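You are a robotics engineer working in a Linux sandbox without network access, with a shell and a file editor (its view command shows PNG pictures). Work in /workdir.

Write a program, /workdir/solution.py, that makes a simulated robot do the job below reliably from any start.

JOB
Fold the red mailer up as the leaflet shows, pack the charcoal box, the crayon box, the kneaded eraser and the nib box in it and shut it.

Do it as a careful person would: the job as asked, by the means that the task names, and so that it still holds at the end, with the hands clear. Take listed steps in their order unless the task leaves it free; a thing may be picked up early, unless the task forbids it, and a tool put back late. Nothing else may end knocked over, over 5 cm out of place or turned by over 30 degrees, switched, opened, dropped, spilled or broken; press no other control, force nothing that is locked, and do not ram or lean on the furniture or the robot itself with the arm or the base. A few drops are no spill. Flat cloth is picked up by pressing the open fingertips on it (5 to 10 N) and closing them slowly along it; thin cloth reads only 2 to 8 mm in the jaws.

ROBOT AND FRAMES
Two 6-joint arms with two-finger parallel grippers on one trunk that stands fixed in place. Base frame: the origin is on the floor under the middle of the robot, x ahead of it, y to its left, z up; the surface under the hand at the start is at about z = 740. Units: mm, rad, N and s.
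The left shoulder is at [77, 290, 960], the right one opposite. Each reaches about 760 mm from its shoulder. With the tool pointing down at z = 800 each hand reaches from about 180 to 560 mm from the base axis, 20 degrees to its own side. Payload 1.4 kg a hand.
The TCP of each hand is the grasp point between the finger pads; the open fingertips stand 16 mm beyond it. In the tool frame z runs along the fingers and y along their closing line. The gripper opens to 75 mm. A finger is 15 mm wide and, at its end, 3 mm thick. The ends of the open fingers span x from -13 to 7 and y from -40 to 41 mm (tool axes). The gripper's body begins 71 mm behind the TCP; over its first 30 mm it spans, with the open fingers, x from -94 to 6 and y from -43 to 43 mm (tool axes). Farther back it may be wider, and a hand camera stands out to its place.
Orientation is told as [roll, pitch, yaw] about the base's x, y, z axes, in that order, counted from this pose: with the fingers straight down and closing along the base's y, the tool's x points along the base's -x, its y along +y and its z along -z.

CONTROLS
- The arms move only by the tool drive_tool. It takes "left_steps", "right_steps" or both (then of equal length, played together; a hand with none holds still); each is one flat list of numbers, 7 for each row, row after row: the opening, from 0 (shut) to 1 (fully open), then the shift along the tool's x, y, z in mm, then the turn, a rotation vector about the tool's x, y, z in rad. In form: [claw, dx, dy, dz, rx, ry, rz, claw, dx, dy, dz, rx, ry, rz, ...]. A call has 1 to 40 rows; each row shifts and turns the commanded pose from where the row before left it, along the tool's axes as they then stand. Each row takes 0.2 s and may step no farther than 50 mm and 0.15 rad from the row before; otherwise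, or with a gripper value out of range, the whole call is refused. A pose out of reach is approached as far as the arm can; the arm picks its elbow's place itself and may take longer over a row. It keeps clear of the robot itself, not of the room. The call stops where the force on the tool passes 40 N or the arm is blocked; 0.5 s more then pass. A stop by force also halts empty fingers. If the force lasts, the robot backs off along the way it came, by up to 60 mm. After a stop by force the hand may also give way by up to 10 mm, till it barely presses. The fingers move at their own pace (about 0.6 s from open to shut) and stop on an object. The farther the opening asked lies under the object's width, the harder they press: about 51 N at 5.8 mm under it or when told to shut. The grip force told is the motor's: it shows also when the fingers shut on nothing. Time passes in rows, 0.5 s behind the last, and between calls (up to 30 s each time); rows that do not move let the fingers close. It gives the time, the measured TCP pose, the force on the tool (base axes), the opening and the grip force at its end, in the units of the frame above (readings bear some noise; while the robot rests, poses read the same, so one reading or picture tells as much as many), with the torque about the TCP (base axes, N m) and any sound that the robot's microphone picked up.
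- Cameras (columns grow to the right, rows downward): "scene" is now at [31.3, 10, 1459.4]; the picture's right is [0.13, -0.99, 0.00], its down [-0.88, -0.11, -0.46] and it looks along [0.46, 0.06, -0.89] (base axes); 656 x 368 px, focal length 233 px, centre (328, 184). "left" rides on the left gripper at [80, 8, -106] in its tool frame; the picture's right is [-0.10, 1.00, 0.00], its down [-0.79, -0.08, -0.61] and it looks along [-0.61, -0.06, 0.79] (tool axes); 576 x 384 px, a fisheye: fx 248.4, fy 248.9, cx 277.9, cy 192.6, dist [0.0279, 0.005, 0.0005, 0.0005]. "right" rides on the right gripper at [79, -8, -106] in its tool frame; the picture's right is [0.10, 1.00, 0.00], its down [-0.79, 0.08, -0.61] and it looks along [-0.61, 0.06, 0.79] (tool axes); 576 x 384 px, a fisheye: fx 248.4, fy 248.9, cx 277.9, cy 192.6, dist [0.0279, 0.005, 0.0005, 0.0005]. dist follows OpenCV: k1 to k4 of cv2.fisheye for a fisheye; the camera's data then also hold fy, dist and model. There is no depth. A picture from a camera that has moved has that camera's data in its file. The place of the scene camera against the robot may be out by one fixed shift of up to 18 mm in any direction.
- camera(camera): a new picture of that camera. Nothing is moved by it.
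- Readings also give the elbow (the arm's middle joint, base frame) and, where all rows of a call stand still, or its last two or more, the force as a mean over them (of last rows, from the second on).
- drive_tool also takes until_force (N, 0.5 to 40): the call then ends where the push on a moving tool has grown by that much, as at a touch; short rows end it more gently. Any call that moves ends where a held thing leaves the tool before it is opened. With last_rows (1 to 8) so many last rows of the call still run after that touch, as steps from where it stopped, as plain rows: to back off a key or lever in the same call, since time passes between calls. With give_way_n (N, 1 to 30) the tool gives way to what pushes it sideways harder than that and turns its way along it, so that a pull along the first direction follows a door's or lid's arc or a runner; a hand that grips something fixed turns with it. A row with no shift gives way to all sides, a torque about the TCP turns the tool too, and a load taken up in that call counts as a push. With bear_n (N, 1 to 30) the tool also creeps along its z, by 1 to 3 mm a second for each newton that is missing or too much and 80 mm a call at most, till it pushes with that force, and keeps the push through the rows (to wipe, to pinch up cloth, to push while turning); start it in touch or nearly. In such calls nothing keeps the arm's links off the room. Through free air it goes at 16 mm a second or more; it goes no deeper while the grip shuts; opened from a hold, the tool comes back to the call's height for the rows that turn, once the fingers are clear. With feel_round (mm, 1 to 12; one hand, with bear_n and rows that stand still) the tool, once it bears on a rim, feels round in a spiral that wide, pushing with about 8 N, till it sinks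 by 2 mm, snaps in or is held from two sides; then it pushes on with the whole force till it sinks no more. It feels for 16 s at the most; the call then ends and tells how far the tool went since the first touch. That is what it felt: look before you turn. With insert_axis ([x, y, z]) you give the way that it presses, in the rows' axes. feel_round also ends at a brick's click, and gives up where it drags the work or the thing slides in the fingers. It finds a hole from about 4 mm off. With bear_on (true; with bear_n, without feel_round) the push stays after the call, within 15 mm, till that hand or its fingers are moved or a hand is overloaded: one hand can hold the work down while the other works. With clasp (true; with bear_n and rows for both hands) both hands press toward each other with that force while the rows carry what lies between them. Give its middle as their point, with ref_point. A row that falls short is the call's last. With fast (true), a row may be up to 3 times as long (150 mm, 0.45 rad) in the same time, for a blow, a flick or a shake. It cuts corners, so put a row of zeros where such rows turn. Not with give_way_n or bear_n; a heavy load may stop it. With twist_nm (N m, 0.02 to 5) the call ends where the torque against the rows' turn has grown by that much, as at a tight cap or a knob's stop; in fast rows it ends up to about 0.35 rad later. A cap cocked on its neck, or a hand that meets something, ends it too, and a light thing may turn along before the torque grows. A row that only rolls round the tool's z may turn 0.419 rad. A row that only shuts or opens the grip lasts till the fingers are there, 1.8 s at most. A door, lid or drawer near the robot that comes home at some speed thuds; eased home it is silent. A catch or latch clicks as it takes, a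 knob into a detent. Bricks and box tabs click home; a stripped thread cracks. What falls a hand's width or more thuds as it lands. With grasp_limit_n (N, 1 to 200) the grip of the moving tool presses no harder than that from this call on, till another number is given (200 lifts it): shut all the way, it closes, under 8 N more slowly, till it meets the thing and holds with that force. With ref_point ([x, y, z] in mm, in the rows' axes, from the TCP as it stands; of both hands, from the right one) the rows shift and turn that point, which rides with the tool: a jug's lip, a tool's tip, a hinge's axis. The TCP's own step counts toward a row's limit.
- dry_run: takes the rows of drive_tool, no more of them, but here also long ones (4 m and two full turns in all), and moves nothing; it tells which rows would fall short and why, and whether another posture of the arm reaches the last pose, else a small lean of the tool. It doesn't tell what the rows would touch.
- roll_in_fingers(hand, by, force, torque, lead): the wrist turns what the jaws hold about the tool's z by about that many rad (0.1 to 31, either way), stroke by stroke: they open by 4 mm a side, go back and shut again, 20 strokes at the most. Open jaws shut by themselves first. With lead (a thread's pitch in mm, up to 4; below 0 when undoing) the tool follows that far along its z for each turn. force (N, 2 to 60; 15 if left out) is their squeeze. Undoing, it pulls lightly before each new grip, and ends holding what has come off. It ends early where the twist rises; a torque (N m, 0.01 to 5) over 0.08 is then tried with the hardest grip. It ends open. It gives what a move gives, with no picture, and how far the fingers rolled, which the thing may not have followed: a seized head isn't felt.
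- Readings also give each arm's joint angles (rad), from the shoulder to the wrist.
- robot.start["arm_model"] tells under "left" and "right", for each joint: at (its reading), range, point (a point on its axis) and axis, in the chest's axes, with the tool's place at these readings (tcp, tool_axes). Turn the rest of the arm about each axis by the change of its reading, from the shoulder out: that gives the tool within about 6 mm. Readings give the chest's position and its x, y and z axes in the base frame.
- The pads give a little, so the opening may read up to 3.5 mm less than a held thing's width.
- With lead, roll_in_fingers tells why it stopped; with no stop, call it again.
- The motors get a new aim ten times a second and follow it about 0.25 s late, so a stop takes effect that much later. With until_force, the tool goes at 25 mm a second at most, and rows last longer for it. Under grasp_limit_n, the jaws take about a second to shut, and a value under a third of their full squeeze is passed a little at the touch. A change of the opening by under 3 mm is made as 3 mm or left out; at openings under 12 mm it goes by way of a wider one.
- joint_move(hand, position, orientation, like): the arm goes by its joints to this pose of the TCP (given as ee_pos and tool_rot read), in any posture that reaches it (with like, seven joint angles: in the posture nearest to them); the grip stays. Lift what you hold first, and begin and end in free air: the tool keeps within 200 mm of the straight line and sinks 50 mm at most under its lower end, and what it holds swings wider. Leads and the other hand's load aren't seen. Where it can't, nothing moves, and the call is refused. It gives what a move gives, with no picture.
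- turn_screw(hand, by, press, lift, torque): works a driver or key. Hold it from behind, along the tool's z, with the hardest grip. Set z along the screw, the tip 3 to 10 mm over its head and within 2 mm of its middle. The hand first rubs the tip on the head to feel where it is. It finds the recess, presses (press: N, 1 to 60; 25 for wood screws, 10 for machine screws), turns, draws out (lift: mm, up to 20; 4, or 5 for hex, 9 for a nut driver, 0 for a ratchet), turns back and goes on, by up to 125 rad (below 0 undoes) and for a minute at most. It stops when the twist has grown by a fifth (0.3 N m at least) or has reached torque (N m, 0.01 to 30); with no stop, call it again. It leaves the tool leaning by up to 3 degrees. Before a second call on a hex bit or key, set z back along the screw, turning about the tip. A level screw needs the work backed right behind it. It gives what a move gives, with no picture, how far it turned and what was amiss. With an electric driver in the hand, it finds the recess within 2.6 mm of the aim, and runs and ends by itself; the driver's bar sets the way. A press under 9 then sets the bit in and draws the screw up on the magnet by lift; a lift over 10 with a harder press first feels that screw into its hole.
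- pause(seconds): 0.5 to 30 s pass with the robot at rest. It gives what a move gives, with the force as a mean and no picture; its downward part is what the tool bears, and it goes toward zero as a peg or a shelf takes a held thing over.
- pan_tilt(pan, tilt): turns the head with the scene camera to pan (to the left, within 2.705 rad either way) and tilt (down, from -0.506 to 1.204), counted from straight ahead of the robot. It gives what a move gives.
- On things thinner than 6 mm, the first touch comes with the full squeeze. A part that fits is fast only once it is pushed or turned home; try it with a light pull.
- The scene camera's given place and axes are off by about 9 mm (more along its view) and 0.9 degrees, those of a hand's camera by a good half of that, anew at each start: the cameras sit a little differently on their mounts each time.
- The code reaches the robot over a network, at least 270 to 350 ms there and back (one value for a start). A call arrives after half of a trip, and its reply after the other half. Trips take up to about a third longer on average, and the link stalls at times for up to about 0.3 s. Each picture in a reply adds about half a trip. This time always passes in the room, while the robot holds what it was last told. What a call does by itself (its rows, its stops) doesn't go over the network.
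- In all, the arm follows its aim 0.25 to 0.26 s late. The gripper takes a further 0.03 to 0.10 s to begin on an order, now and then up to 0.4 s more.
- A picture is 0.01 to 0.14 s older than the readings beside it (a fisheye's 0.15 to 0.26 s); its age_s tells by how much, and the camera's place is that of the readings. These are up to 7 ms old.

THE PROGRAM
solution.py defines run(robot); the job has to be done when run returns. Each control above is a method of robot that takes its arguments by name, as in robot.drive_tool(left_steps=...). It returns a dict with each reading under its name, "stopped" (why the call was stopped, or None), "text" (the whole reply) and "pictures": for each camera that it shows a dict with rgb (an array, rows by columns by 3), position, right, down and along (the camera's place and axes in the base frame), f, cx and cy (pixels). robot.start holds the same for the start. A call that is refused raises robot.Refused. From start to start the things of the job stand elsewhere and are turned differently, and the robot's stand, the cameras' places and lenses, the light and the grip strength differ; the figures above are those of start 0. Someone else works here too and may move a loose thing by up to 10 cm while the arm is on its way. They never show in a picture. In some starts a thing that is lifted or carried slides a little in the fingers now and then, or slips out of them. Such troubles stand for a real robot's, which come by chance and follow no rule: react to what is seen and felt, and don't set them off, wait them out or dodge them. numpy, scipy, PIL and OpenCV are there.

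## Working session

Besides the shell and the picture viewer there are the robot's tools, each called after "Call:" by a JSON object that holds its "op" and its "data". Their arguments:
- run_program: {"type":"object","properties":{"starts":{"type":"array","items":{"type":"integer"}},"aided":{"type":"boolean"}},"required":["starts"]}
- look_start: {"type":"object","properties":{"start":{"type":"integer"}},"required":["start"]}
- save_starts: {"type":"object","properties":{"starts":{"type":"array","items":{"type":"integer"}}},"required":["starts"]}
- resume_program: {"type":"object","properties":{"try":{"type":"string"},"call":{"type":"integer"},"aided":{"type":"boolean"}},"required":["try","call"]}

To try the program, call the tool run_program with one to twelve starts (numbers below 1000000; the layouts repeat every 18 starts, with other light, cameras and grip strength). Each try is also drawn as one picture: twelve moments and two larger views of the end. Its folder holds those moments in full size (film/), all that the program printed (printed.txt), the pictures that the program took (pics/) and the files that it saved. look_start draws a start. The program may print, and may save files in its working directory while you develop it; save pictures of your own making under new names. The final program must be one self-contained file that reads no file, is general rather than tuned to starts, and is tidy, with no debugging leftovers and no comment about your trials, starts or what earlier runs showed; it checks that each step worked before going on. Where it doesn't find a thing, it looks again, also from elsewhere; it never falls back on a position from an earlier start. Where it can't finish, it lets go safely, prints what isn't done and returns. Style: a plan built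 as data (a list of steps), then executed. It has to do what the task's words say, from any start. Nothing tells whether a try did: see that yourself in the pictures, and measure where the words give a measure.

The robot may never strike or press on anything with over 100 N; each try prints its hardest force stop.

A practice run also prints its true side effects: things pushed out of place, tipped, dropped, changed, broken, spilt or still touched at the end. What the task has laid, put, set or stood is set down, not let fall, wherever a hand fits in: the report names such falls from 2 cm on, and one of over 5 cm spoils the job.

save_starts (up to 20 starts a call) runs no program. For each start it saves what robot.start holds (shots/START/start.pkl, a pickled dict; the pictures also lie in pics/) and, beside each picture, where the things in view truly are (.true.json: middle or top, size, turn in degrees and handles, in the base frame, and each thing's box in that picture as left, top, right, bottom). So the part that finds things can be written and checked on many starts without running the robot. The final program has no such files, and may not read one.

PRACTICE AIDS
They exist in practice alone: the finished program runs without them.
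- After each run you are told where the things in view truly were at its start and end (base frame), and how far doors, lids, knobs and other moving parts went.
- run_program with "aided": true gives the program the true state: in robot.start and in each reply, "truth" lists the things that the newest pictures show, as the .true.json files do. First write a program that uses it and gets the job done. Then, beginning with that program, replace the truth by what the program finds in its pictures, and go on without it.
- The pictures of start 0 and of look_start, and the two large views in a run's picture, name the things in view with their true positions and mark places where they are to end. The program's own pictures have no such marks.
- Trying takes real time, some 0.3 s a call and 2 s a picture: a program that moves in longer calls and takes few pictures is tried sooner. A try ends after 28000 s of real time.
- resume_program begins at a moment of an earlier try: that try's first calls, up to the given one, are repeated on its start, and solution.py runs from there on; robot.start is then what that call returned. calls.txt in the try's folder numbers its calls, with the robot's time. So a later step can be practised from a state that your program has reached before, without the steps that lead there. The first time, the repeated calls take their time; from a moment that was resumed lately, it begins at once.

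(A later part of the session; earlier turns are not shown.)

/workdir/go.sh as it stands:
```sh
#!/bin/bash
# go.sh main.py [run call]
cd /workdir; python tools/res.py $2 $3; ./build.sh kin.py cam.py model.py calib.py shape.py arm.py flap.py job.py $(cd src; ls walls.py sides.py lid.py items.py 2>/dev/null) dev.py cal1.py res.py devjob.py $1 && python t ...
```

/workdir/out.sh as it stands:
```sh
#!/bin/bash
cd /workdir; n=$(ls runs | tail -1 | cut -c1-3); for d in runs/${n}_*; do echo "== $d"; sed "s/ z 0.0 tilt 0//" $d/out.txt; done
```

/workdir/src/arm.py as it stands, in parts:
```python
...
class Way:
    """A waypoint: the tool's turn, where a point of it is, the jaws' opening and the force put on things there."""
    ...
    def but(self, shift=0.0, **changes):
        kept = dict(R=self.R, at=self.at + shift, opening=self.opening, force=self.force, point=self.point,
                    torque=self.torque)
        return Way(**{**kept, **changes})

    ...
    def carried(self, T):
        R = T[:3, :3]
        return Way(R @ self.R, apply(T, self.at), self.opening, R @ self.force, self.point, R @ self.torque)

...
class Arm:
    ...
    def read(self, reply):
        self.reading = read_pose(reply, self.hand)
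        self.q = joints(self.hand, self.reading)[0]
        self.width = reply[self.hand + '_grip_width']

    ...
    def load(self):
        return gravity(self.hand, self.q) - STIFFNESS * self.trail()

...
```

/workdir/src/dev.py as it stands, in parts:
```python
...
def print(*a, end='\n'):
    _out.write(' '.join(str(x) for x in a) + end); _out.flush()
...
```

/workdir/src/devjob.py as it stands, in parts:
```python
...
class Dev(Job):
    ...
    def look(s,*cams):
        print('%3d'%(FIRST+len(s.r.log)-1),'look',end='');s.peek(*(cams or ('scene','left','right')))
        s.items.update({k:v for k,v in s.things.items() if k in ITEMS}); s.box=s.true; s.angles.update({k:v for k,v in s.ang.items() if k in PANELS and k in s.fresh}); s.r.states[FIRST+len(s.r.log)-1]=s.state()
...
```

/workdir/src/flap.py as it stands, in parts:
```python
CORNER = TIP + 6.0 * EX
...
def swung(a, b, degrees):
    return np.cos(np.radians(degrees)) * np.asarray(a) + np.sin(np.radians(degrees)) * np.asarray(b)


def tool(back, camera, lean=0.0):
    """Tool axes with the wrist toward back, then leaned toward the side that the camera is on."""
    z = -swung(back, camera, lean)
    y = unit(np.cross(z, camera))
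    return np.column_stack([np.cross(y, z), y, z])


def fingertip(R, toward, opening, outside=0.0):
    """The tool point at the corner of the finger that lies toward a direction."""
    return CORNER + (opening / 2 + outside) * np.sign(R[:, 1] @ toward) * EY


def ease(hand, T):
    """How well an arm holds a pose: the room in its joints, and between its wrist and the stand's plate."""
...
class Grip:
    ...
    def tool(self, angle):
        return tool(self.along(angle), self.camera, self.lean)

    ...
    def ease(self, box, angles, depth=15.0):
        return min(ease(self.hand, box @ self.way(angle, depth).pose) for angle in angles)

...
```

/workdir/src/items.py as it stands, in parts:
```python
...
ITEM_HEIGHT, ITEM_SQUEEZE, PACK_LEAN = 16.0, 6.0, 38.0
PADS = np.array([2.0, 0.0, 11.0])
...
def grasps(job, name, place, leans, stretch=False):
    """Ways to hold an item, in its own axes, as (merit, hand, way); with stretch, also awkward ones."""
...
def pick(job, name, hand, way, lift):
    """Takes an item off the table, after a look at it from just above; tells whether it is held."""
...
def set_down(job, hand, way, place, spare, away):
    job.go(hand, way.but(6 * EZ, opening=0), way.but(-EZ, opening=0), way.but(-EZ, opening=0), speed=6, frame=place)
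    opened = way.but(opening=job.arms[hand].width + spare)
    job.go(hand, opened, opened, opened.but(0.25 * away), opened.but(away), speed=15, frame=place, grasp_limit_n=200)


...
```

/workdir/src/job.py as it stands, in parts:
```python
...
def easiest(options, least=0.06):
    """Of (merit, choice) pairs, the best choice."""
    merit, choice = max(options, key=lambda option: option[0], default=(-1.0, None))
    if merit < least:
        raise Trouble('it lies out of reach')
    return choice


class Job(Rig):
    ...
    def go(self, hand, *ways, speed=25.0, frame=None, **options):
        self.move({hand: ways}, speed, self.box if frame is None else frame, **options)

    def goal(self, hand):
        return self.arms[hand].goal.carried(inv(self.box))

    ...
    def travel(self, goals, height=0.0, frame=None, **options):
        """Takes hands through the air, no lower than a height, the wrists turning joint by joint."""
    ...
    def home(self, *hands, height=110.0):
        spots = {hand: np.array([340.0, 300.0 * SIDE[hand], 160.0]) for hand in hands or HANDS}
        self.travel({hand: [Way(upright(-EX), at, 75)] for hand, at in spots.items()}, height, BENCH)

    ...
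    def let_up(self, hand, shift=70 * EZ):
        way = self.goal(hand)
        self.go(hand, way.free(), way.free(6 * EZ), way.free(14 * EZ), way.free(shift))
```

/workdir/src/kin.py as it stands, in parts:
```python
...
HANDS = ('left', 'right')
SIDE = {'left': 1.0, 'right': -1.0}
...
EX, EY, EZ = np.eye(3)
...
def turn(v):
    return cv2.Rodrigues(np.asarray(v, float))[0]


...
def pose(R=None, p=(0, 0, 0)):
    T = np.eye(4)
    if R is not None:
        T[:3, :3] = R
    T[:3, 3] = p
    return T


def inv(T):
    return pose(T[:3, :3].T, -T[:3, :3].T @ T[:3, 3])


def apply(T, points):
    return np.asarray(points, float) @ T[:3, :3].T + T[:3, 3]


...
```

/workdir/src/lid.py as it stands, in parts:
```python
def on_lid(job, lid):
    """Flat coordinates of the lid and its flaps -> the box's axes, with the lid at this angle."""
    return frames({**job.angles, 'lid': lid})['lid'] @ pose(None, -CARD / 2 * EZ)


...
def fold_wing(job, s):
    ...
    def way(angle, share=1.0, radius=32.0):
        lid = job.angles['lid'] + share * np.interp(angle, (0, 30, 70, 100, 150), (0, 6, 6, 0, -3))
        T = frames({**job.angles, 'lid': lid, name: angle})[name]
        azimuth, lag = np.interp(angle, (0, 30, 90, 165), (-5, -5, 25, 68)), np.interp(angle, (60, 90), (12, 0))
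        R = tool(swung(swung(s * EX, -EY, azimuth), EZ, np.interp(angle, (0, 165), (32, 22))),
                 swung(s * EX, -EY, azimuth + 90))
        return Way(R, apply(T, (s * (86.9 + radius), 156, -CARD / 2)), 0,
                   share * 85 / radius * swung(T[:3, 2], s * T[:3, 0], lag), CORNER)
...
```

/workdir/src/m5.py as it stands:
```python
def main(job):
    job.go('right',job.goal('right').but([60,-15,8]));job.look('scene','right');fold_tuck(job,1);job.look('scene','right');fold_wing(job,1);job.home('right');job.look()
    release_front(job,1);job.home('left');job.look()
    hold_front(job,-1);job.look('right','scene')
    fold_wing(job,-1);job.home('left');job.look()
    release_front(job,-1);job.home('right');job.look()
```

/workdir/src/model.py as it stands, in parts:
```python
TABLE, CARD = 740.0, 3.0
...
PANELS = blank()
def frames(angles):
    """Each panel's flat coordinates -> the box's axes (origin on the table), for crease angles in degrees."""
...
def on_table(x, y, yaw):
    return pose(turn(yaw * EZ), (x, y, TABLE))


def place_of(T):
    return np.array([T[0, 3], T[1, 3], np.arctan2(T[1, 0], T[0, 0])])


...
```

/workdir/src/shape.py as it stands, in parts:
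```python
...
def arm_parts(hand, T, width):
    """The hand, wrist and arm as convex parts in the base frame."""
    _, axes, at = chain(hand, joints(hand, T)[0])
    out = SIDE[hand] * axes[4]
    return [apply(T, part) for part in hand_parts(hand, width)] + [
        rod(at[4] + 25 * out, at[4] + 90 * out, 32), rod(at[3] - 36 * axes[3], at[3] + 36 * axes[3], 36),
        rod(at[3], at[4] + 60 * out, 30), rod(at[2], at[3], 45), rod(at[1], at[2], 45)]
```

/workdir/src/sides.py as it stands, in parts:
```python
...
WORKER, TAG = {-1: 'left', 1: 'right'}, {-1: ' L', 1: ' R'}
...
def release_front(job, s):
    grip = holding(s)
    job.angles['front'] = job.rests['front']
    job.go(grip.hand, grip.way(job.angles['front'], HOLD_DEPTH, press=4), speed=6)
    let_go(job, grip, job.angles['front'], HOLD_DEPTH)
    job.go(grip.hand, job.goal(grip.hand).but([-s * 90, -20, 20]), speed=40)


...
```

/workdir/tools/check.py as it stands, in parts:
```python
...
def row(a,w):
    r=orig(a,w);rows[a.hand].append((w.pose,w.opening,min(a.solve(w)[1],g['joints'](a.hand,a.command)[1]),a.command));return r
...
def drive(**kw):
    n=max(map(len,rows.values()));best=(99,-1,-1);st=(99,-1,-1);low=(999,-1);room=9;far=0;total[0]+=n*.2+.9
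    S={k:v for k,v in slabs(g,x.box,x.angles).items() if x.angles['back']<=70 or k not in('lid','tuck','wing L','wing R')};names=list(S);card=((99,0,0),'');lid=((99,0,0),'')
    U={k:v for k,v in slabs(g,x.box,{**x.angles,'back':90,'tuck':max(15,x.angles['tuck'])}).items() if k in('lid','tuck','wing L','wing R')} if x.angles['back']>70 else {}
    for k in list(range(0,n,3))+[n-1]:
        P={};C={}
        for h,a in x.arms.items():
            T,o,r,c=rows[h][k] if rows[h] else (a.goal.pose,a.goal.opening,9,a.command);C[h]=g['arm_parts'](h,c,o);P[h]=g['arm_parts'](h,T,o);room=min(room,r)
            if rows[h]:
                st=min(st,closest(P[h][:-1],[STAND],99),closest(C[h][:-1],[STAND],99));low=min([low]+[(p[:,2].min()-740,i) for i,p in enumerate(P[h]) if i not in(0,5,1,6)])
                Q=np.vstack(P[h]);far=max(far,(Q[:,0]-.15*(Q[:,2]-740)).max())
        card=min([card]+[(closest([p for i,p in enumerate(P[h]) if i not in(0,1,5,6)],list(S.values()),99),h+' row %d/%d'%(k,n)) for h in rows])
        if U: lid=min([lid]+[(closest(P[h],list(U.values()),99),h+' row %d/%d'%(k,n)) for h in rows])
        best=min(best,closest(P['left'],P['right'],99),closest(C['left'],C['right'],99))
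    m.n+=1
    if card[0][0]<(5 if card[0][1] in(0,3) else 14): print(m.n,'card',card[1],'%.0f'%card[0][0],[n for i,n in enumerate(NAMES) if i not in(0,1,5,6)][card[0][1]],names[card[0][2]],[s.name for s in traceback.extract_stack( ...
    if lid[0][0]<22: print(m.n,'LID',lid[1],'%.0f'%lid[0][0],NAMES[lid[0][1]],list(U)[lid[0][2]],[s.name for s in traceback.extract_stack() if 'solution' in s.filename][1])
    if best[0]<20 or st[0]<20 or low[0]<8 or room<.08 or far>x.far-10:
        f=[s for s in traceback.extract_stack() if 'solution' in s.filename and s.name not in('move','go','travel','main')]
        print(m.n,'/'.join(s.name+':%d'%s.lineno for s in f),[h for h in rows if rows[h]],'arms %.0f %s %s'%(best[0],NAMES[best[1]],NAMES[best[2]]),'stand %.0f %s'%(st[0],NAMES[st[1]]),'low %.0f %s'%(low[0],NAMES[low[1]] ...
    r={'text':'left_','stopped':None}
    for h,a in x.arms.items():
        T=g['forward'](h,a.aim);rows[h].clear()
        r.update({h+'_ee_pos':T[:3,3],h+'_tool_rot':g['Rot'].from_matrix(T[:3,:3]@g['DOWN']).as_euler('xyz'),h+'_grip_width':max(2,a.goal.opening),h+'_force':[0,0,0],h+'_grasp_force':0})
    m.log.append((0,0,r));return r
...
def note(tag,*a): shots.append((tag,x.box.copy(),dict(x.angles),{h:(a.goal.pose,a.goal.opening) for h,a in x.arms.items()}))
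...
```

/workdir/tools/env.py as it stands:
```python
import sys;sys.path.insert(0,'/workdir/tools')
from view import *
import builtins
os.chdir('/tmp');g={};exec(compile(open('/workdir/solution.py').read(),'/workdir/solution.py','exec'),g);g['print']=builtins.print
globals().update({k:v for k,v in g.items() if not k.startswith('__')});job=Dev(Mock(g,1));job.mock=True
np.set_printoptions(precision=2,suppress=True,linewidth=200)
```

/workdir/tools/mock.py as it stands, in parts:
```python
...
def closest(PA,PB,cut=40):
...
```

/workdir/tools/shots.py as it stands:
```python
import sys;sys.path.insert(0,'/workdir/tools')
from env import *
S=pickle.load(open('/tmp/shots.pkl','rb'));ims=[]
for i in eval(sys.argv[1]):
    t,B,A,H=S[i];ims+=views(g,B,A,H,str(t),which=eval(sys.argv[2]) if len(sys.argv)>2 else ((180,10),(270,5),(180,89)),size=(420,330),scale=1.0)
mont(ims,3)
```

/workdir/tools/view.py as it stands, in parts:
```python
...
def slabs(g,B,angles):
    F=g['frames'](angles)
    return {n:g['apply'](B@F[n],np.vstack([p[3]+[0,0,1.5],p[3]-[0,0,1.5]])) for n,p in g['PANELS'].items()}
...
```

View /workdir/pics/t.png

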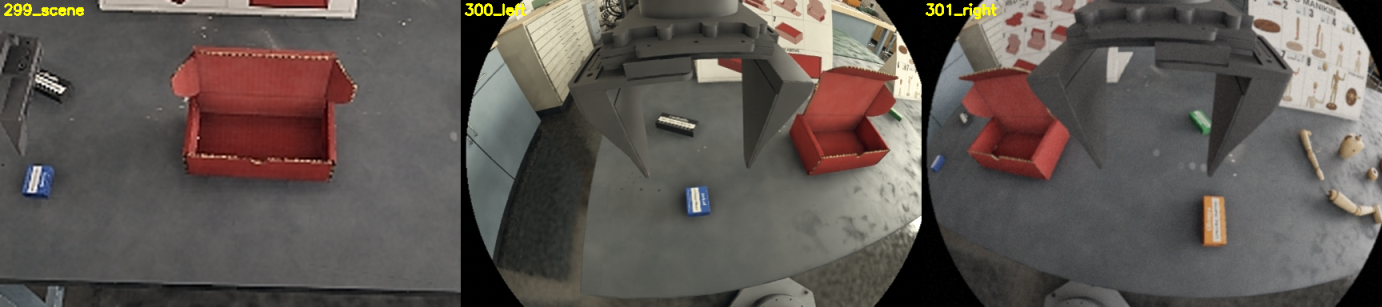

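```bash
cd /workdir; cat > /tmp/a.py <<'EOF'
import sys;sys.path.insert(0,'/workdir/tools')
from env import *
s=1
for X in (450,385):
  B=on_table(X,0,-np.pi/2)
  for ang,azs in ((-30,(-5,5,15)),(30,(0,15)),(90,(25,40)),(165,(62,75))):
    at=apply(frames({'back':90,'wing R':ang})['wing R'],(119,156,-1.5))
    for az in azs:
        print(X,ang,az,[np.array([ease('right',B@Way(tool(swung(swung(EX,-EY,az),EZ,el),swung(-EZ,swung(EX,-EY,az+90),roll)),at,0,point=CORNER).pose) for roll in (0,45,90)]) for el in (18,30,45)])
EOF
python /tmp/a.py
```

```text
450 -30 -5 [array([ 0.22,  0.04, -0.04]), array([ 0.24,  0.06, -0.  ]), array([ 0.22,  0.03, -0.  ])]
450 -30 5 [array([0.31, 0.3 , 0.29]), array([0.46, 0.28, 0.23]), array([0.36, 0.19, 0.17])]
450 -30 15 [array([0.42, 0.39, 0.37]), array([0.61, 0.5 , 0.47]), array([0.48, 0.34, 0.34])]
450 30 0 [array([0.28, 0.28, 0.28]), array([0.5 , 0.33, 0.27]), array([0.44, 0.27, 0.24])]
450 30 15 [array([0.42, 0.39, 0.37]), array([0.61, 0.58, 0.56]), array([0.64, 0.5 , 0.5 ])]
450 90 25 [array([0.66, 0.6 , 0.56]), array([0.8 , 0.74, 0.71]), array([0.81, 0.71, 0.75])]
450 90 40 [array([0.58, 0.6 , 0.49]), array([0.76, 0.82, 0.78]), array([0.92, 0.89, 0.96])]
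450 165 62 [array([0.54, 0.47, 0.32]), array([0.84, 0.79, 0.53]), array([0.81, 0.9 , 0.55])]
450 165 75 [array([0.59, 0.48, 0.3 ]), array([0.87, 0.77, 0.37]), array([0.79, 0.93, 0.33])]
385 -30 -5 [array([0.27, 0.28, 0.28]), array([0.49, 0.38, 0.32]), array([0.53, 0.35, 0.32])]
385 -30 5 [array([0.31, 0.3 , 0.29]), array([0.53, 0.51, 0.5 ]), array([0.67, 0.5 , 0.49])]
385 -30 15 [array([0.43, 0.4 , 0.38]), array([0.62, 0.59, 0.56]), array([0.79, 0.66, 0.66])]
385 30 0 [array([0.28, 0.28, 0.28]), array([0.5 , 0.49, 0.49]), array([0.76, 0.58, 0.56])]
385 30 15 [array([0.43, 0.4 , 0.37]), array([0.63, 0.59, 0.56]), array([0.88, 0.81, 0.82])]
385 90 25 [array([0.47, 0.59, 0.58]), array([0.62, 0.72, 0.71]), array([0.85, 0.93, 0.89])]
385 90 40 [array([0.34, 0.41, 0.29]), array([0.5 , 0.54, 0.5 ]), array([0.76, 0.77, 0.7 ])]
385 165 62 [array([0.43, 0.33, 0.13]), array([0.6 , 0.53, 0.45]), array([0.88, 0.78, 0.5 ])]
385 165 75 [array([0.49, 0.36, 0.14]), array([0.65, 0.53, 0.31]), array([0.92, 0.76, 0.26])]
```

```bash
cd /workdir; python - <<'EOF'
import re
p='src/lid.py';t=open(p).read()
a=t.index("        azimuth, lag =");b=t.index("        return Way(R, apply(T, (s * (86.9")
t=t[:a]+"""        azimuth, lag = np.interp(angle, (30, 90, 165), (4, 25, 64)), np.interp(angle, (60, 90), (12, 0))
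        camera = swung(-EZ, swung(s * EX, -EY, azimuth + 90), np.interp(angle, (0, 90), (15, 85)))
        R = tool(swung(swung(s * EX, -EY, azimuth), EZ, 28), camera)
"""+t[b:]
t=t.replace("156, -CARD / 2))","156, -3))")
open(p,'w').write(t)
p='tools/check.py';t=open(p).read()
t=t.replace("if U: lid=min([lid]+[(closest(P[h],list(U.values()),99)","if U: lid=min([lid]+[(closest([p+1e3*(i in(0,1,5,6)) for i,p in enumerate(P[h])],list(U.values()),99)")
open(p,'w').write(t)
EOF
./go.sh m5.py 58 196; FAR=600 python tools/check.py; python tools/shots.py 0,1,8,9
```

```text
1 LID left row 0/3 18 m5 tuck go
2 LID left row 0/20 18 m5 tuck fold_tuck
3 LID right row 6/8 15 f+2 tuck fold_tuck
4 LID right row 0/14 15 f+2 tuck fold_tuck
5 LID left row 0/5 18 m5 tuck fold_tuck
6 LID left row 0/2 18 m5 tuck fold_tuck
7 LID left row 0/2 18 m5 tuck fold_tuck
8 LID left row 0/2 18 m5 tuck fold_tuck
9 LID left row 0/2 18 m5 tuck fold_tuck
10 LID right row 1/2 14 f-2 tuck fold_tuck
11 LID right row 1/2 7 f-2 lid fold_tuck
12 LID right row 0/16 14 f-2 lid fold_tuck
13 LID right row 21/22 18 f+2 wing R fold_wing
14 LID right row 36/40 4 f+3 tuck fold_wing
15 LID right row 0/14 4 f+3 tuck fold_wing
16 LID right row 0/19 0 f-2 wing R fold_wing
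17 LID left row 0/15 22 body tuck home
24 LID right row 6/9 22 body wing R hold_front
25 LID right row 1/2 21 body wing R hold_front
26 LID right row 0/4 22 body wing R hold_front
27 LID left row 20/21 18 f-2 wing L fold_wing
28 LID left row 33/40 4 f-3 tuck fold_wing
29 LID left row 0/14 4 f-3 tuck fold_wing
30 LID left row 0/19 0 f-2 wing L fold_wing
31 LID right row 0/15 22 body wing R home
32 LID right row 0/3 22 body wing R release_front
33 LID right row 0/5 22 body wing R release_front
ok 36 calls 111 s
1 LID left row 0/3 18 m5 tuck go
2 LID left row 0/20 18 m5 tuck fold_tuck
3 LID right row 6/8 15 f+2 tuck fold_tuck
4 LID right row 0/14 15 f+2 tuck fold_tuck
5 LID left row 0/5 18 m5 tuck fold_tuck
6 LID left row 0/2 18 m5 tuck fold_tuck
7 LID left row 0/2 18 m5 tuck fold_tuck
8 LID left row 0/2 18 m5 tuck fold_tuck
9 LID left row 0/2 18 m5 tuck fold_tuck
10 LID right row 1/2 14 f-2 tuck fold_tuck
11 LID right row 1/2 7 f-2 lid fold_tuck
12 LID right row 0/16 14 f-2 lid fold_tuck
13 LID right row 21/22 18 f+2 wing R fold_wing
13 fold_wing:800 ['right'] arms 99 upper upper stand 68 m4 low 74 cam room 0.24 far -1
14 LID right row 36/40 4 f+3 tuck fold_wing
14 fold_wing:801 ['right'] arms 42 body cam stand 99 upper low 75 cam room 0.30 far -5
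15 LID right row 0/14 4 f+3 tuck fold_wing
16 LID right row 0/19 0 f-2 wing R fold_wing
17 LID left row 0/15 22 body tuck home
24 LID right row 6/9 22 body wing R hold_front
25 LID right row 0/7 22 body wing R hold_front
26 LID right row 0/4 22 body wing R hold_front
27 LID left row 20/21 18 f-2 wing L fold_wing
28 LID left row 33/40 4 f-3 tuck fold_wing
29 LID left row 0/14 4 f-3 tuck fold_wing
30 LID left row 0/19 0 f-2 wing L fold_wing
31 LID right row 0/15 22 body wing R home
32 LID right row 0/3 22 body wing R release_front
33 LID right row 0/5 22 body wing R release_front
ok 36 calls 112 s
```

View /workdir/pics/t.png

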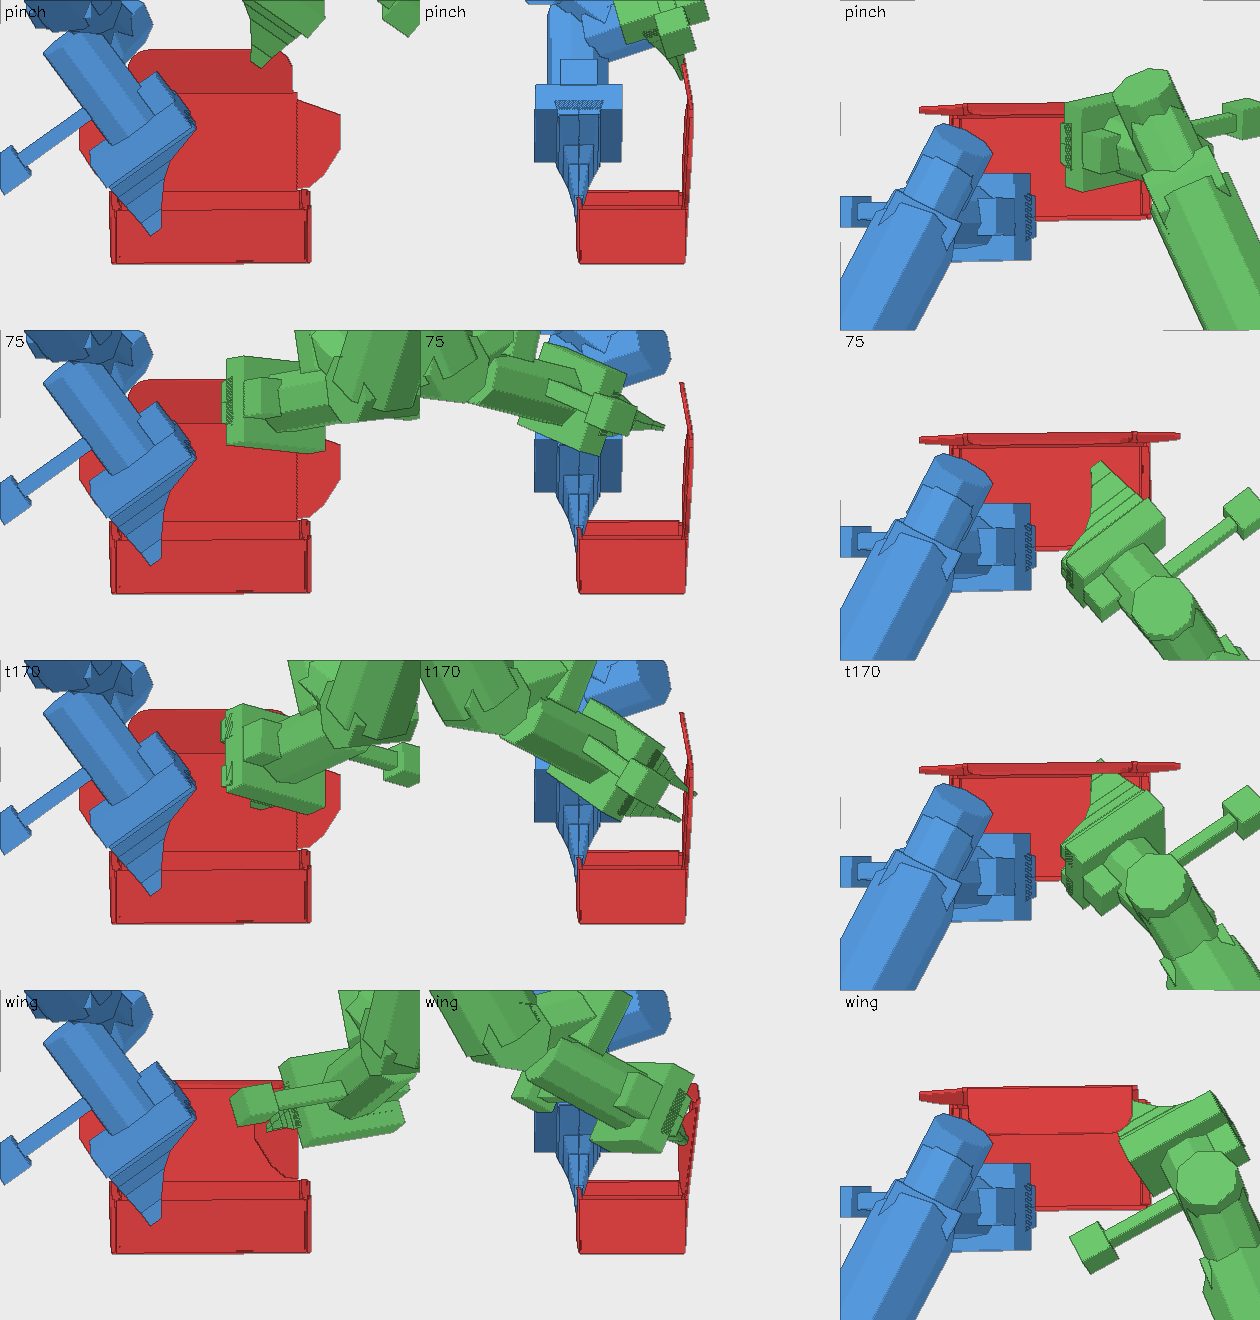

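```bash
cd /workdir; sed -i 's/azimuth), EZ, 28), camera)/azimuth), EZ, np.interp(angle, (60, 130), (28, 19))), camera)/; s/(0, 90), (15, 85)/(0, 110), (15, 90)/; s/156, -3))/152, -3))/' src/lid.py; ./go.sh m5.py 58 196 | grep -v "m5 tuck"; FAR=600 python tools/check.py | grep -v LID
```

```text
3 LID right row 6/8 15 f+2 tuck fold_tuck
4 LID right row 0/14 15 f+2 tuck fold_tuck
10 LID right row 1/2 14 f-2 tuck fold_tuck
11 LID right row 1/2 7 f-2 lid fold_tuck
12 LID right row 0/16 14 f-2 lid fold_tuck
13 LID right row 21/22 17 f+2 wing R fold_wing
14 LID right row 21/40 7 f+2 wing R fold_wing
15 LID right row 0/15 14 f+2 wing R fold_wing
16 LID right row 0/19 0 f-2 wing R fold_wing
17 LID left row 0/15 22 body tuck home
24 LID right row 6/9 22 body wing R hold_front
25 LID right row 1/2 21 body wing R hold_front
26 LID right row 0/4 22 body wing R hold_front
27 LID left row 21/22 18 f-2 wing L fold_wing
28 LID left row 21/40 7 f-2 wing L fold_wing
29 LID left row 0/15 13 f-2 wing L fold_wing
30 LID left row 0/19 0 f-2 wing L fold_wing
31 LID right row 0/15 22 body wing R home
32 LID right row 0/3 22 body wing R release_front
33 LID right row 0/5 22 body wing R release_front
ok 36 calls 112 s
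13 fold_wing:800 ['right'] arms 99 upper upper stand 68 m4 low 70 cam room 0.24 far -1
14 fold_wing:801 ['right'] arms 41 f-3 cam stand 99 upper low 71 cam room 0.31 far -5
ok 36 calls 113 s
```

Call:
{"op": "resume_program", "data": {"try": "058_start1", "call": 196, "aided": true}}

```text
start 1: the program ran to its end; ended at 614 s after 68 calls; force stops 0; side effects: none; picture: runs/062_start1/film.png
truly, at the start (base frame, mm): red mailer middle [377.0, 3.0, 741.0], turned -87.0 degrees; charcoal box middle [542.0, 316.0, 748.0], turned -117.0 degrees; red mailer inside top [381.0, 3.0, 743.0], turned -87.0 degrees; crayon box middle [357.0, -305.0, 748.0], turned -44.0 degrees; kneaded eraser middle [378.0, 283.0, 748.0], turned 107.0 degrees; nib box middle [585.0, -254.0, 748.0], turned 97.0 degrees; red mailer right front ear middle [306.0, -118.0, 741.0], turned to -0.0 degrees (shut 90.0, open 0.0); red mailer left front ear middle [295.0, 117.0, 741.0], turned to -0.0 degrees (shut 90.0, open 0.0); red mailer left wall top middle [370.0, 158.0, 741.0], turned to -0.0 degrees (shut 90.0, open 0.0); red mailer left inner wall middle [368.0, 187.0, 741.0], turned to 0.0 degrees (shut 90.0, open 0.0); red mailer left outer wall middle [371.0, 128.0, 741.0], turned to -0.0 degrees (shut 90.0, open 0.0); red mailer right outer wall middle [383.0, -122.0, 741.0], turned to -0.0 degrees (shut 90.0, open 0.0); red mailer right wall top middle [384.0, -152.0, 741.0], turned to -0.0 degrees (shut 90.0, open 0.0); red mailer right inner wall middle [386.0, -180.0, 741.0], turned to 0.0 degrees (shut 90.0, open 0.0); red mailer front wall middle [299.0, -1.0, 741.0], turned to 0.0 degrees (shut 90.0, open 0.0); red mailer left back ear middle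 [448.0, 124.0, 741.0], turned to 0.0 degrees (shut 90.0, open 0.0)
truly, at the end (base frame, mm): red mailer middle [443.0, -5.0, 741.0], turned -90.0 degrees; charcoal box middle [542.0, 316.0, 748.0], turned -117.0 degrees; red mailer inside top [447.0, -5.0, 743.0], turned -90.0 degrees; crayon box middle [347.0, -384.0, 748.0], turned 0.0 degrees; kneaded eraser middle [375.0, 294.0, 748.0], turned 179.0 degrees; nib box middle [546.0, -372.0, 748.0], turned 30.0 degrees; red mailer left wall top middle [442.0, 90.0, 795.0], turned to 82.9 degrees (shut 90.0, open 0.0); red mailer right wall top middle [443.0, -100.0, 795.0], turned to 80.0 degrees (shut 90.0, open 0.0); red mailer left lid wing middle [483.0, 81.0, 847.0], turned to 91.8 degrees (shut 90.0, open 0.0); red mailer left outer wall middle [442.0, 93.0, 768.0], turned to 89.5 degrees (shut 90.0, open 0.0); red mailer right lid wing middle [483.0, -91.0, 847.0], turned to 91.5 degrees (shut 90.0, open 0.0); red mailer right outer wall middle [443.0, -104.0, 768.0], turned to 89.5 degrees (shut 90.0, open 0.0); red mailer left inner wall middle [442.0, 86.0, 770.0], turned to 96.2 degrees (shut 90.0, open 0.0); red mailer right inner wall middle [443.0, -97.0, 770.0], turned to 99.1 degrees (shut 90.0, open 0.0); red mailer tuck flap middle [488.0, -5.0, 903.0], turned to 73.1 degrees (shut 90.0, open 0.0); red mailer front wall middle [391.0, -5.0, 768.0], turned to 90.0 degrees (shut 90.0, open 0.0)
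truly, parts that move: red mailer right front ear turns from 90 (shut) to 0 (open) degrees: -0 at the start, -0 to 89.4 on the way, 89.4 at the end; red mailer left front ear turns from 90 (shut) to 0 (open) degrees: -0 at the start, -0 to 89.4 on the way, 89.4 at the end; red mailer left wall top turns from 90 (shut) to 0 (open) degrees: -0 at the start, -0 to 82.9 on the way, 82.9 at the end; red mailer left inner wall turns from 90 (shut) to 0 (open) degrees: 0 at the start, 0 to 96.2 on the way, 96.2 at the end; red mailer left outer wall turns from 90 (shut) to 0 (open) degrees: -0 at the start, -0 to 89.5 on the way, 89.5 at the end; red mailer right outer wall turns from 90 (shut) to 0 (open) degrees: -0 at the start, -0 to 89.6 on the way, 89.5 at the end; red mailer right wall top turns from 90 (shut) to 0 (open) degrees: -0 at the start, -0 to 80 on the way, 80 at the end; red mailer right inner wall turns from 90 (shut) to 0 (open) degrees: 0 at the start, 0 to 99.1 on the way, 99.1 at the end
```

```bash
cd /workdir; ./out.sh
```

```text
== runs/062_start1
197 look  | box [-1.  1. -0.] z 1.0 tilt 0 {}
201 pinch r [ 50.9  51.2 178.8] goal [ 50.   51.4 181.8] F [-0.3  0.3 -0.4] w 1.9  | box [ 0.  0. -0.] {'tuck': 20.3, 'lid': -2.8}
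203 75 r [ 51.5  33.  162.2] goal [ 50.   31.8 162.7] F [ 1.8 -0.7  2.2] w 2.2  | box [ 0.  0. -0.] z 1.0 tilt 0 {'tuck': 74.1}
205 t78 r [ 51.5  27.8 159.6] goal [ 50.   31.7 162.7] F [-0.9 -0.8 -8.1] w 28.9  | box [ 0.  0. -0.] {'lid': 4.0}
207 t95 r [ 51.1  28.5 155.5] goal [ 50.   31.5 154.3] F [ -2.    3.1 -10.1] w 28.9  | box [ 0.  0. -0.] {'tuck': 92.5}
209 t110 r [ 50.6  36.5 147. ] goal [ 50.   35.7 147.4] F [-0.1  0.3 -7.9] w 28.9  | box [ 0.  0. -0.] {'tuck': 116.9, 'lid': -0.6}
211 t125 r [ 50.7  46.3 145.5] goal [ 50.   41.3 140.6] F [ 0.8 -0.7 -6.3] w 28.9  | box [0. 0. 1.] {'tuck': 125.3, 'lid': -4.7}
213 t140 r [ 50.1  56.3 145.2] goal [ 50.   48.3 134.3] F [ 1.1 -0.1 -5.9] w 28.5  | box [0. 0. 1.] {'lid': -9.0}
215 t155 r [ 50.2  67.4 144.3] goal [ 50.   56.4 128.7] F [ 1.4  0.3 -4.7] w 28.5  | box [0. 0. 1.] {'lid': -13.8}
217 t170 r [ 49.7  78.5 146.1] goal [ 50.   63.8 124.4] F [ 2.  -0.4 -2.6] w 28.5  | box [ 0.  0. -0.] {'tuck': 115.0, 'lid': -20.1}
220 look  | box [ 0.  0. -0.] z 1.0 tilt 0 {'tuck': 73.2, 'lid': -5.3}
225 wing r [ 59.8  51.8 103.5] goal [ 56.2  48.6 102.8] F [-1.5  3.1 -0.8] w 0.0  | box [ 0.  0. -0.] {'lid': -12.3, 'wing R': 155.8}
229 look  | box [ 0.  0. -0.] z 1.0 tilt 0 {'lid': -7.8}
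237 look  | box [ 0. -1. -0.] {'wing R': 91.5}
244 look  | box [-1. -2.  1.] z 1.0 tilt 0 {}
249 wing l [-61.5  54.7 101.3] goal [-56.2  51.6 102.9] F [ 1.2  2.3 -0.7] w 0.0  | box [ 1.  1. -1.] {'lid': -12.2, 'wing L': 156.2}
253 look  | box [ 1.  1. -0.] z 1.0 tilt 0 {'lid': -7.2}
261 look  | box [-1. -1. -0.] {'wing L': 91.8}
```

```bash
cd /workdir; cat tools/layouts.py | head -30; python - <<'EOF'
import pickle
L,_=pickle.load(open('/workdir/runs/062_start1/log.pkl','rb'))
for i,(n,k,r) in enumerate(L):
    if n=='camera':
        print(196+i,k['camera'],{t['name'][11:]:t['now'] for t in r['truth'] if 'now' in t and t['name'][11:] in('back wall','lid','tuck flap','front wall')})
EOF
```

```text
L=[(362,-55,70),(377,3,-87),(465,150,-43),(354,-79,-129),(486,-78,139),(476,15,-107),(442,-68,85),(399,-32,93),(409,67,111),(460,33,-61),(431,23,-73),(428,-80,-77),(432,-74,-63),(410,-9,-172),(431,-78,-97),(316,-28,-79),(329,-65,-67),(464,122,-80)]
foot=[640,725,710,655,780,705,700,710,620,800,710,730,680,680,680,600,670,655]
198 scene {'front wall': 89.7}
199 right {'front wall': 89.7}
202 right {'tuck flap': 20.3, 'front wall': 89.7, 'lid': -2.8, 'back wall': 89.3}
204 right {'tuck flap': 74.1, 'front wall': 89.8, 'lid': -1.2, 'back wall': 88.6}
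206 right {'tuck flap': 72.7, 'front wall': 89.8, 'lid': 4.0, 'back wall': 89.5}
208 right {'tuck flap': 92.5, 'front wall': 89.8, 'lid': 3.3, 'back wall': 89.5}
210 right {'tuck flap': 116.9, 'front wall': 89.8, 'lid': -0.6}
212 right {'tuck flap': 125.3, 'front wall': 89.8, 'lid': -4.7}
214 right {'tuck flap': 126.6, 'front wall': 89.8, 'lid': -9.0}
216 right {'tuck flap': 126.7, 'front wall': 89.8, 'lid': -13.8}
218 right {'tuck flap': 115.0, 'front wall': 89.8, 'lid': -20.1}
221 scene {'front wall': 89.9, 'back wall': 90.2}
222 right {'front wall': 89.9, 'back wall': 90.2, 'tuck flap': 73.2, 'lid': -5.3}
226 right {'front wall': 89.9, 'lid': -12.3}
227 scene {'front wall': 89.9, 'lid': -12.3}
230 scene {'front wall': 89.9, 'back wall': 89.2, 'lid': -7.8}
231 left {'front wall': 89.9, 'back wall': 89.2, 'lid': -7.8}
232 right {'front wall': 89.9, 'back wall': 89.2, 'lid': -7.8, 'tuck flap': 73.2}
238 scene {'tuck flap': 73.1}
239 left {'tuck flap': 73.1, 'front wall': 89.9}
240 right {'tuck flap': 73.1, 'front wall': 89.9}
245 right {'front wall': 90.0, 'back wall': 89.4, 'lid': -7.2, 'tuck flap': 73.1}
246 scene {'front wall': 90.0, 'back wall': 89.4, 'lid': -7.2, 'tuck flap': 73.1}
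250 left {'front wall': 90.0, 'lid': -12.2}
251 scene {'front wall': 90.0, 'lid': -12.2}
254 scene {'front wall': 90.0, 'back wall': 89.2, 'lid': -7.2}
255 left {'front wall': 90.0, 'back wall': 89.2, 'lid': -7.2, 'tuck flap': 73.1}
256 right {'front wall': 90.0, 'back wall': 89.2, 'lid': -7.2, 'tuck flap': 73.1}
262 scene {'tuck flap': 73.1, 'front wall': 90.0}
263 left {'tuck flap': 73.1}
264 right {'tuck flap': 73.1, 'front wall': 90.0}
```

```bash
cd /workdir; cat > /tmp/a.py <<'EOF'
import sys;sys.path.insert(0,'/workdir/tools')
from env import *
B=on_table(400,0,-np.pi/2)
for lid in (-2,-7,-14):
  A={n:90 for n in PANELS};A.update(lid=lid,tuck=98)
  S=slabs(g,B,A)
  for lean in (34,38,42,46):
    out=[]
    for y in (-12,-8,-4,0,4,8,12):
        w=Way(tool(EZ,-EY,lean),(20,y,12.5),40,point=PADS)
        P=arm_parts('right',B@w.pose,40)
        out.append('%d:%2.0f/%2.0f'%(y,closest(P,[S['front']],99)[0],closest(P,[S['tuck'],S['lid']],99)[0]))
    print(lid,lean,*out,'stand %.0f'%closest(P[:-1],[STAND],99)[0],'cam z %.0f'%(P[14][:,2].min()-743))
EOF
python /tmp/a.py
```

```text
-2 34 -12: 1/ 0 -8: 4/ 0 -4: 7/ 0 0:11/ 0 4:14/ 0 8:17/ 0 12:20/ 0 stand 99 cam z 50
-2 38 -12: 0/ 4 -8: 0/ 1 -4: 3/ 0 0: 6/ 0 4: 9/ 0 8:12/ 0 12:16/ 0 stand 99 cam z 40
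-2 42 -12: 0/11 -8: 0/ 8 -4: 0/ 5 0: 2/ 2 4: 5/ 0 8: 8/ 0 12:11/ 0 stand 99 cam z 29
-2 46 -12: 0/16 -8: 0/13 -4: 0/11 0: 0/ 8 4: 0/ 5 8: 3/ 2 12: 6/ 0 stand 99 cam z 19
-7 34 -12: 1/ 6 -8: 4/ 3 -4: 7/ 0 0:11/ 0 4:14/ 0 8:17/ 0 12:20/ 0 stand 99 cam z 50
-7 38 -12: 0/13 -8: 0/10 -4: 3/ 7 0: 6/ 3 4: 9/ 0 8:12/ 0 12:16/ 0 stand 99 cam z 40
-7 42 -12: 0/19 -8: 0/16 -4: 0/13 0: 2/10 4: 5/ 7 8: 8/ 4 12:11/ 1 stand 99 cam z 29
-7 46 -12: 0/24 -8: 0/22 -4: 0/19 0: 0/16 4: 0/13 8: 3/10 12: 6/ 8 stand 99 cam z 19
-14 34 -12: 1/18 -8: 4/15 -4: 7/11 0:11/ 8 4:14/ 5 8:17/ 1 12:20/ 0 stand 99 cam z 50
-14 38 -12: 0/24 -8: 0/21 -4: 3/18 0: 6/15 4: 9/12 8:12/ 9 12:16/ 5 stand 99 cam z 40
-14 42 -12: 0/30 -8: 0/27 -4: 0/24 0: 2/21 4: 5/18 8: 8/15 12:11/12 stand 99 cam z 29
-14 46 -12: 0/35 -8: 0/32 -4: 0/30 0: 0/27 4: 0/24 8: 3/21 12: 6/18 stand 99 cam z 19
```

```bash
cd /workdir; cat > /tmp/a.py <<'EOF'
import sys;sys.path.insert(0,'/workdir/tools')
from env import *
B=on_table(400,0,-np.pi/2)
for lid in (-7,-14,-20):
  A={n:90 for n in PANELS};A.update(lid=lid,tuck=95);A['wing R']=93
  S=slabs(g,B,A)
  for lean in (38,42):
   for x,o in ((58,36),(61,30)):
    out=[]
    for y,z in ((4,0),(0,20),(-6,40),(-10,58),(-40,62)):
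        w=Way(tool(EZ,-EY,lean),(x,y,12.5+z),o,point=PADS)
        P=arm_parts('right',B@w.pose,o)
        out.append('%d,%d: '%(y,z)+'/'.join('%2.0f'%closest(P,[S[n]],99)[0] for n in('front','inner R','wing R','tuck')))
    print(lid,lean,x,*out,sep=' | ')
EOF
python /tmp/a.py
```

```text
-7 | 38 | 58 | 4,0:  9/ 0/ 0/ 2 | 0,20: 19/ 4/ 0/ 0 | -6,40: 27/10/ 0/ 0 | -10,58: 36/14/14/ 2 | -40,62: 17/17/41/28
-7 | 38 | 61 | 4,0:  9/ 0/ 0/ 2 | 0,20: 19/ 4/ 0/ 0 | -6,40: 27/10/ 0/ 0 | -10,58: 36/14/14/ 2 | -40,62: 17/17/41/28
-7 | 42 | 58 | 4,0:  5/ 0/ 0/ 9 | 0,20: 15/ 3/ 0/ 0 | -6,40: 25/10/ 6/ 0 | -10,58: 35/14/18/ 8 | -40,62: 17/17/46/35
-7 | 42 | 61 | 4,0:  5/ 0/ 0/ 9 | 0,20: 15/ 3/ 0/ 0 | -6,40: 25/10/ 6/ 0 | -10,58: 35/14/18/ 8 | -40,62: 17/17/46/35
-14 | 38 | 58 | 4,0:  9/ 0/ 0/13 | 0,20: 19/ 4/ 0/ 4 | -6,40: 27/10/ 6/ 0 | -10,58: 36/14/20/10 | -40,62: 17/17/47/37
-14 | 38 | 61 | 4,0:  9/ 0/ 0/13 | 0,20: 19/ 4/ 0/ 4 | -6,40: 27/10/ 6/ 0 | -10,58: 36/14/20/10 | -40,62: 17/17/47/37
-14 | 42 | 58 | 4,0:  5/ 0/ 0/20 | 0,20: 15/ 3/ 0/ 9 | -6,40: 25/10/13/ 4 | -10,58: 35/14/24/17 | -40,62: 17/17/53/44
-14 | 42 | 61 | 4,0:  5/ 0/ 0/20 | 0,20: 15/ 3/ 0/ 9 | -6,40: 25/10/13/ 4 | -10,58: 35/14/24/17 | -40,62: 17/17/53/44
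-20 | 38 | 58 | 4,0:  9/ 0/ 0/23 | 0,20: 19/ 4/ 0/14 | -6,40: 27/10/12/ 7 | -10,58: 36/14/26/18 | -40,62: 17/17/53/46
-20 | 38 | 61 | 4,0:  9/ 0/ 0/23 | 0,20: 19/ 4/ 0/14 | -6,40: 27/10/12/ 7 | -10,58: 36/14/26/18 | -40,62: 17/17/53/46
-20 | 42 | 58 | 4,0:  5/ 0/ 0/29 | 0,20: 15/ 3/ 4/19 | -6,40: 25/10/19/15 | -10,58: 35/14/29/25 | -40,62: 17/17/59/54
-20 | 42 | 61 | 4,0:  5/ 0/ 0/29 | 0,20: 15/ 3/ 4/19 | -6,40: 25/10/19/15 | -10,58: 35/14/29/25 | -40,62: 17/17/59/54
```

```bash
cd /workdir; cat >> src/items.py <<'EOF'


def pack(job, name):
    """Carries an item over the front wall, in under the lid's flap, and sets it down in its place in the row."""
    hand, way = easiest((merit, (hand, way)) for merit, hand, way in grasps(job, name, job.items[name], [PACK_LEAN]))
    if not pick(job, name, hand, way, 22):
        return set_down(job, hand, way, job.items[name], 22, 50 * EZ)
    x, held = SLOTS[name], way.but(opening=0)

    def place(y, z, pitch=0.0, x=x):
        R = turn(-0.004 * SLOTS[name] * EY) @ turn(np.radians(pitch) * EX) @ turn(-np.sign(way.R[0, 0]) * np.pi / 2 * EZ)
        return pose(R, (x, y, CARD + z + 0.06 * abs(SLOTS[name])))
    job.travel({hand: [held.carried(place(-30, 25, x=-165 * SIDE[hand]))]})
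    job.go(hand, held.carried(place(-30, 66, 8, -150 * SIDE[hand])), held.carried(place(-25, 66, 8)))
    job.note('over', hand)
    job.go(hand, *[held.carried(place(*at)) for at in ((-2, 64, 8), (0, 35, 8), (3, 15, 4))], speed=12)
    set_down(job, hand, way, job.box @ place(4, 0), 5, 20 * EZ)
    job.note('down', hand)
    free = way.but(opening=job.goal(hand).opening)
    job.go(hand, *[free.carried(place(*at)) for at in ((-12, 35, 6), (-30, 66, 8), (-30, 66, 8, -150 * SIDE[hand]))])
    job.items[name] = job.box @ place(4, 0)
EOF
sed -i 's/^ITEM_HEIGHT, ITEM_SQUEEZE, PACK_LEAN = .*/SLOTS = {"charcoal box": -17.0, "kneaded eraser": -60.0, "nib box": 63.0, "crayon box": 25.0}\nITEM_HEIGHT, ITEM_SQUEEZE, PACK_LEAN = 16.0, 6.0, 39.0/' src/items.py
cat >> src/lid.py <<'EOF'


def open_wide(job, s):
    """Leans the lid back, out of the way of the hands that pack."""
    hand, R = WORKER[s], tool(swung(EZ, -EY, 70), s * EX, 30)

    def way(lid, push=0.0):
        return Way(R, apply(on_lid(job, lid), (s * 30, 160, CARD)), 0, push * EY, CORNER)
    job.travel({hand: [way(0).but([s * 110, -90, 0]), way(0).but([s * 35, -70, 0]), way(5)]}, 95)
    job.go(hand, way(-10, 2), way(-22, 3), *[way(-34, 3.5)] * 15, speed=6)
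    job.note('wide', hand, hand, 'scene')
    job.angles['lid'] = -15
    job.go(hand, way(0), way(0).but([s * 35, -70, 0]), way(0).but([s * 110, -90, 0]), speed=15)


def shut(job, s):
    """Bends the tuck flap in between the jaws, astride the lid's edge, and leads it down behind the front wall."""
    hand = WORKER[s]

    def astride(lid, tuck, tilt, opening, share=1.0):
        R, F = tool(swung(EZ, -EY, tilt), s * EX, 35), frames({**job.angles, 'lid': lid, 'tuck': tuck})
        force = 0.11 * (tuck - job.angles['tuck']) * F['tuck'][:3, 2] + 0.035 * (lid - job.angles['lid']) * F['lid'][:3, 2]
        return Way(R, apply(F['tuck'], (s * 15, 236.8, -CARD / 2)), opening, share * force, fingertip(R, -EY, opening))

    def on_top(lid, tilt, opening, press):
        R, T = tool(swung(EZ, -EY, tilt), s * EX, 35), on_lid(job, lid)
        return Way(R, apply(T, (s * 15, 170, 0)), opening, press * T[:3, 2], fingertip(R, EY, opening))
    lid, tuck = job.angles['lid'], job.angles['tuck']
    job.travel({hand: [astride(lid, tuck, -5, 60).but(20 * EZ)]}, 190)
    job.go(hand, astride(lid, tuck, -5, 60), astride(lid, (tuck + 118) / 2, -5, 60), astride(lid, 118, -5, 54), speed=5)
    job.note('118', hand, *HANDS)
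    job.go(hand, *[astride(lid, 118, -5, 36)] * 2)
    for angle in (5, 20, 35, 48, 56, 63, 70):
        job.go(hand, astride(angle, 118, max(-5, angle - 32), 36), speed=6)
        job.note('lid%d' % angle, hand, *HANDS)
    job.go(hand, on_top(71, 20, 48, 3), on_top(74, 0, 66, 3), speed=6)
    job.note('pivot', hand, *HANDS)
    for angle, press in ((82, 4), (90, 5), (90, 12)):
        job.go(hand, on_top(angle, 0, 66, press), speed=4)
        job.note('top%d' % angle, hand, *HANDS)
    job.let_up(hand)
EOF
cat > src/m5.py <<'EOF'
def main(job):
    open_wide(job,-1);job.home('left');job.look()
    release_front(job,-1);job.home('right');job.look()
    for name in ('kneaded eraser','nib box','charcoal box','crayon box'):
        pack(job,name);job.home();job.look();print(name,(place_of(inv(job.box)@job.items[name])*[1,1,57.3]).round(0))
    shut(job,1);job.home('right');job.look()
EOF
sed -i 's/or far>x.far-10/or far>x.far-8/; s/lid\[0\]\[0\]<22/lid[0][0]<15/' tools/check.py
./go.sh m5.py 62 253; FAR=600 python tools/check.py | grep -v LID
```

```text
call 1 the left hand cannot reach [405. 135. 851.] {'left': array([ 0.58,  0.38,  2.92, -1.38,  1.6 , -1.29]), 'right': array([ 0.45,  0.6 ,  1.92,  0.38,  1.03, -1.  ])} ['main:1249', 'open_wide:837', 'travel:655', 'move:1221']
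call 1 the left hand cannot reach [405. 135. 851.] {'left': array([ 0.58,  0.38,  2.92, -1.38,  1.6 , -1.29]), 'right': array([ 0.45,  0.6 ,  1.92,  0.38,  1.03, -1.  ])} ['main:1249', 'open_wide:837', 'travel:655', 'move:1221']
```

```bash
cd /workdir; python - <<'EOF'
p='src/lid.py';t=open(p).read()
t=t.replace("tool(swung(EZ, -EY, 70), s * EX, 30)","tool(swung(EZ, -EY, 64), s * EX, 38)").replace("(s * 30, 160, CARD)","(s * 25, 155, CARD)")
t=t.replace("way(0).but([s * 110, -90, 0]), way(0).but([s * 35, -70, 0]), way(5)","way(0).but([s * 120, -60, 0]), way(0).but([s * 40, -55, 0]), way(5)").replace("way(0).but([s * 35, -70, 0]), way(0).but([s * 110, -90, 0])","way(0).but([s * 40, -55, 0]), way(0).but([s * 120, -60, 0])")
open(p,'w').write(t)
EOF
./go.sh m5.py 62 253; FAR=600 python tools/check.py | grep -v LID
```

```text
1 LID left row 29/30 7 body tuck open_wide
1 open_wide:837 ['left'] arms 1 f-4 f+3 stand 37 m4 low 89 body room 0.20 far -245
2 LID left row 3/21 0 body tuck open_wide
2 open_wide:838 ['left'] arms 2 f-4 f+3 stand 94 m4 low 82 body room 0.49 far -211
3 LID left row 0/14 8 body tuck open_wide
3 open_wide:841 ['left'] arms 2 f-4 f-3 stand 39 m4 low 84 body room 0.20 far -221
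call 38 the right hand cannot reach [506. -45. 930.] {'left': array([-0.  ,  0.23,  1.83,  1.09,  1.54, -0.  ]), 'right': array([ 0.37,  0.96,  0.57,  1.49,  1.1 , -0.81])} ['main:1253', 'shut:857', 'travel:655', 'move:1221']
1 open_wide:837 ['left'] arms 1 f-4 f+3 stand 37 m4 low 89 body room 0.20 far -120
2 open_wide:838 ['left'] arms 2 f-4 f+3 stand 94 m4 low 82 body room 0.49 far -86
3 open_wide:841 ['left'] arms 2 f-4 f-3 stand 39 m4 low 84 body room 0.20 far -96
17 pack:766/pick:732 ['right'] arms 99 upper upper stand 99 upper low 77 f-2 room 0.37 far -6
18 pack:766/pick:737 ['right'] arms 99 upper upper stand 99 upper low 32 f-2 room 0.56 far -6
call 38 the right hand cannot reach [506. -45. 930.] {'left': array([-0.  ,  0.23,  1.83,  1.09,  1.54, -0.  ]), 'right': array([ 0.37,  0.96,  0.57,  1.49,  1.1 , -0.81])} ['main:1253', 'shut:857', 'travel:655', 'move:1221']
```

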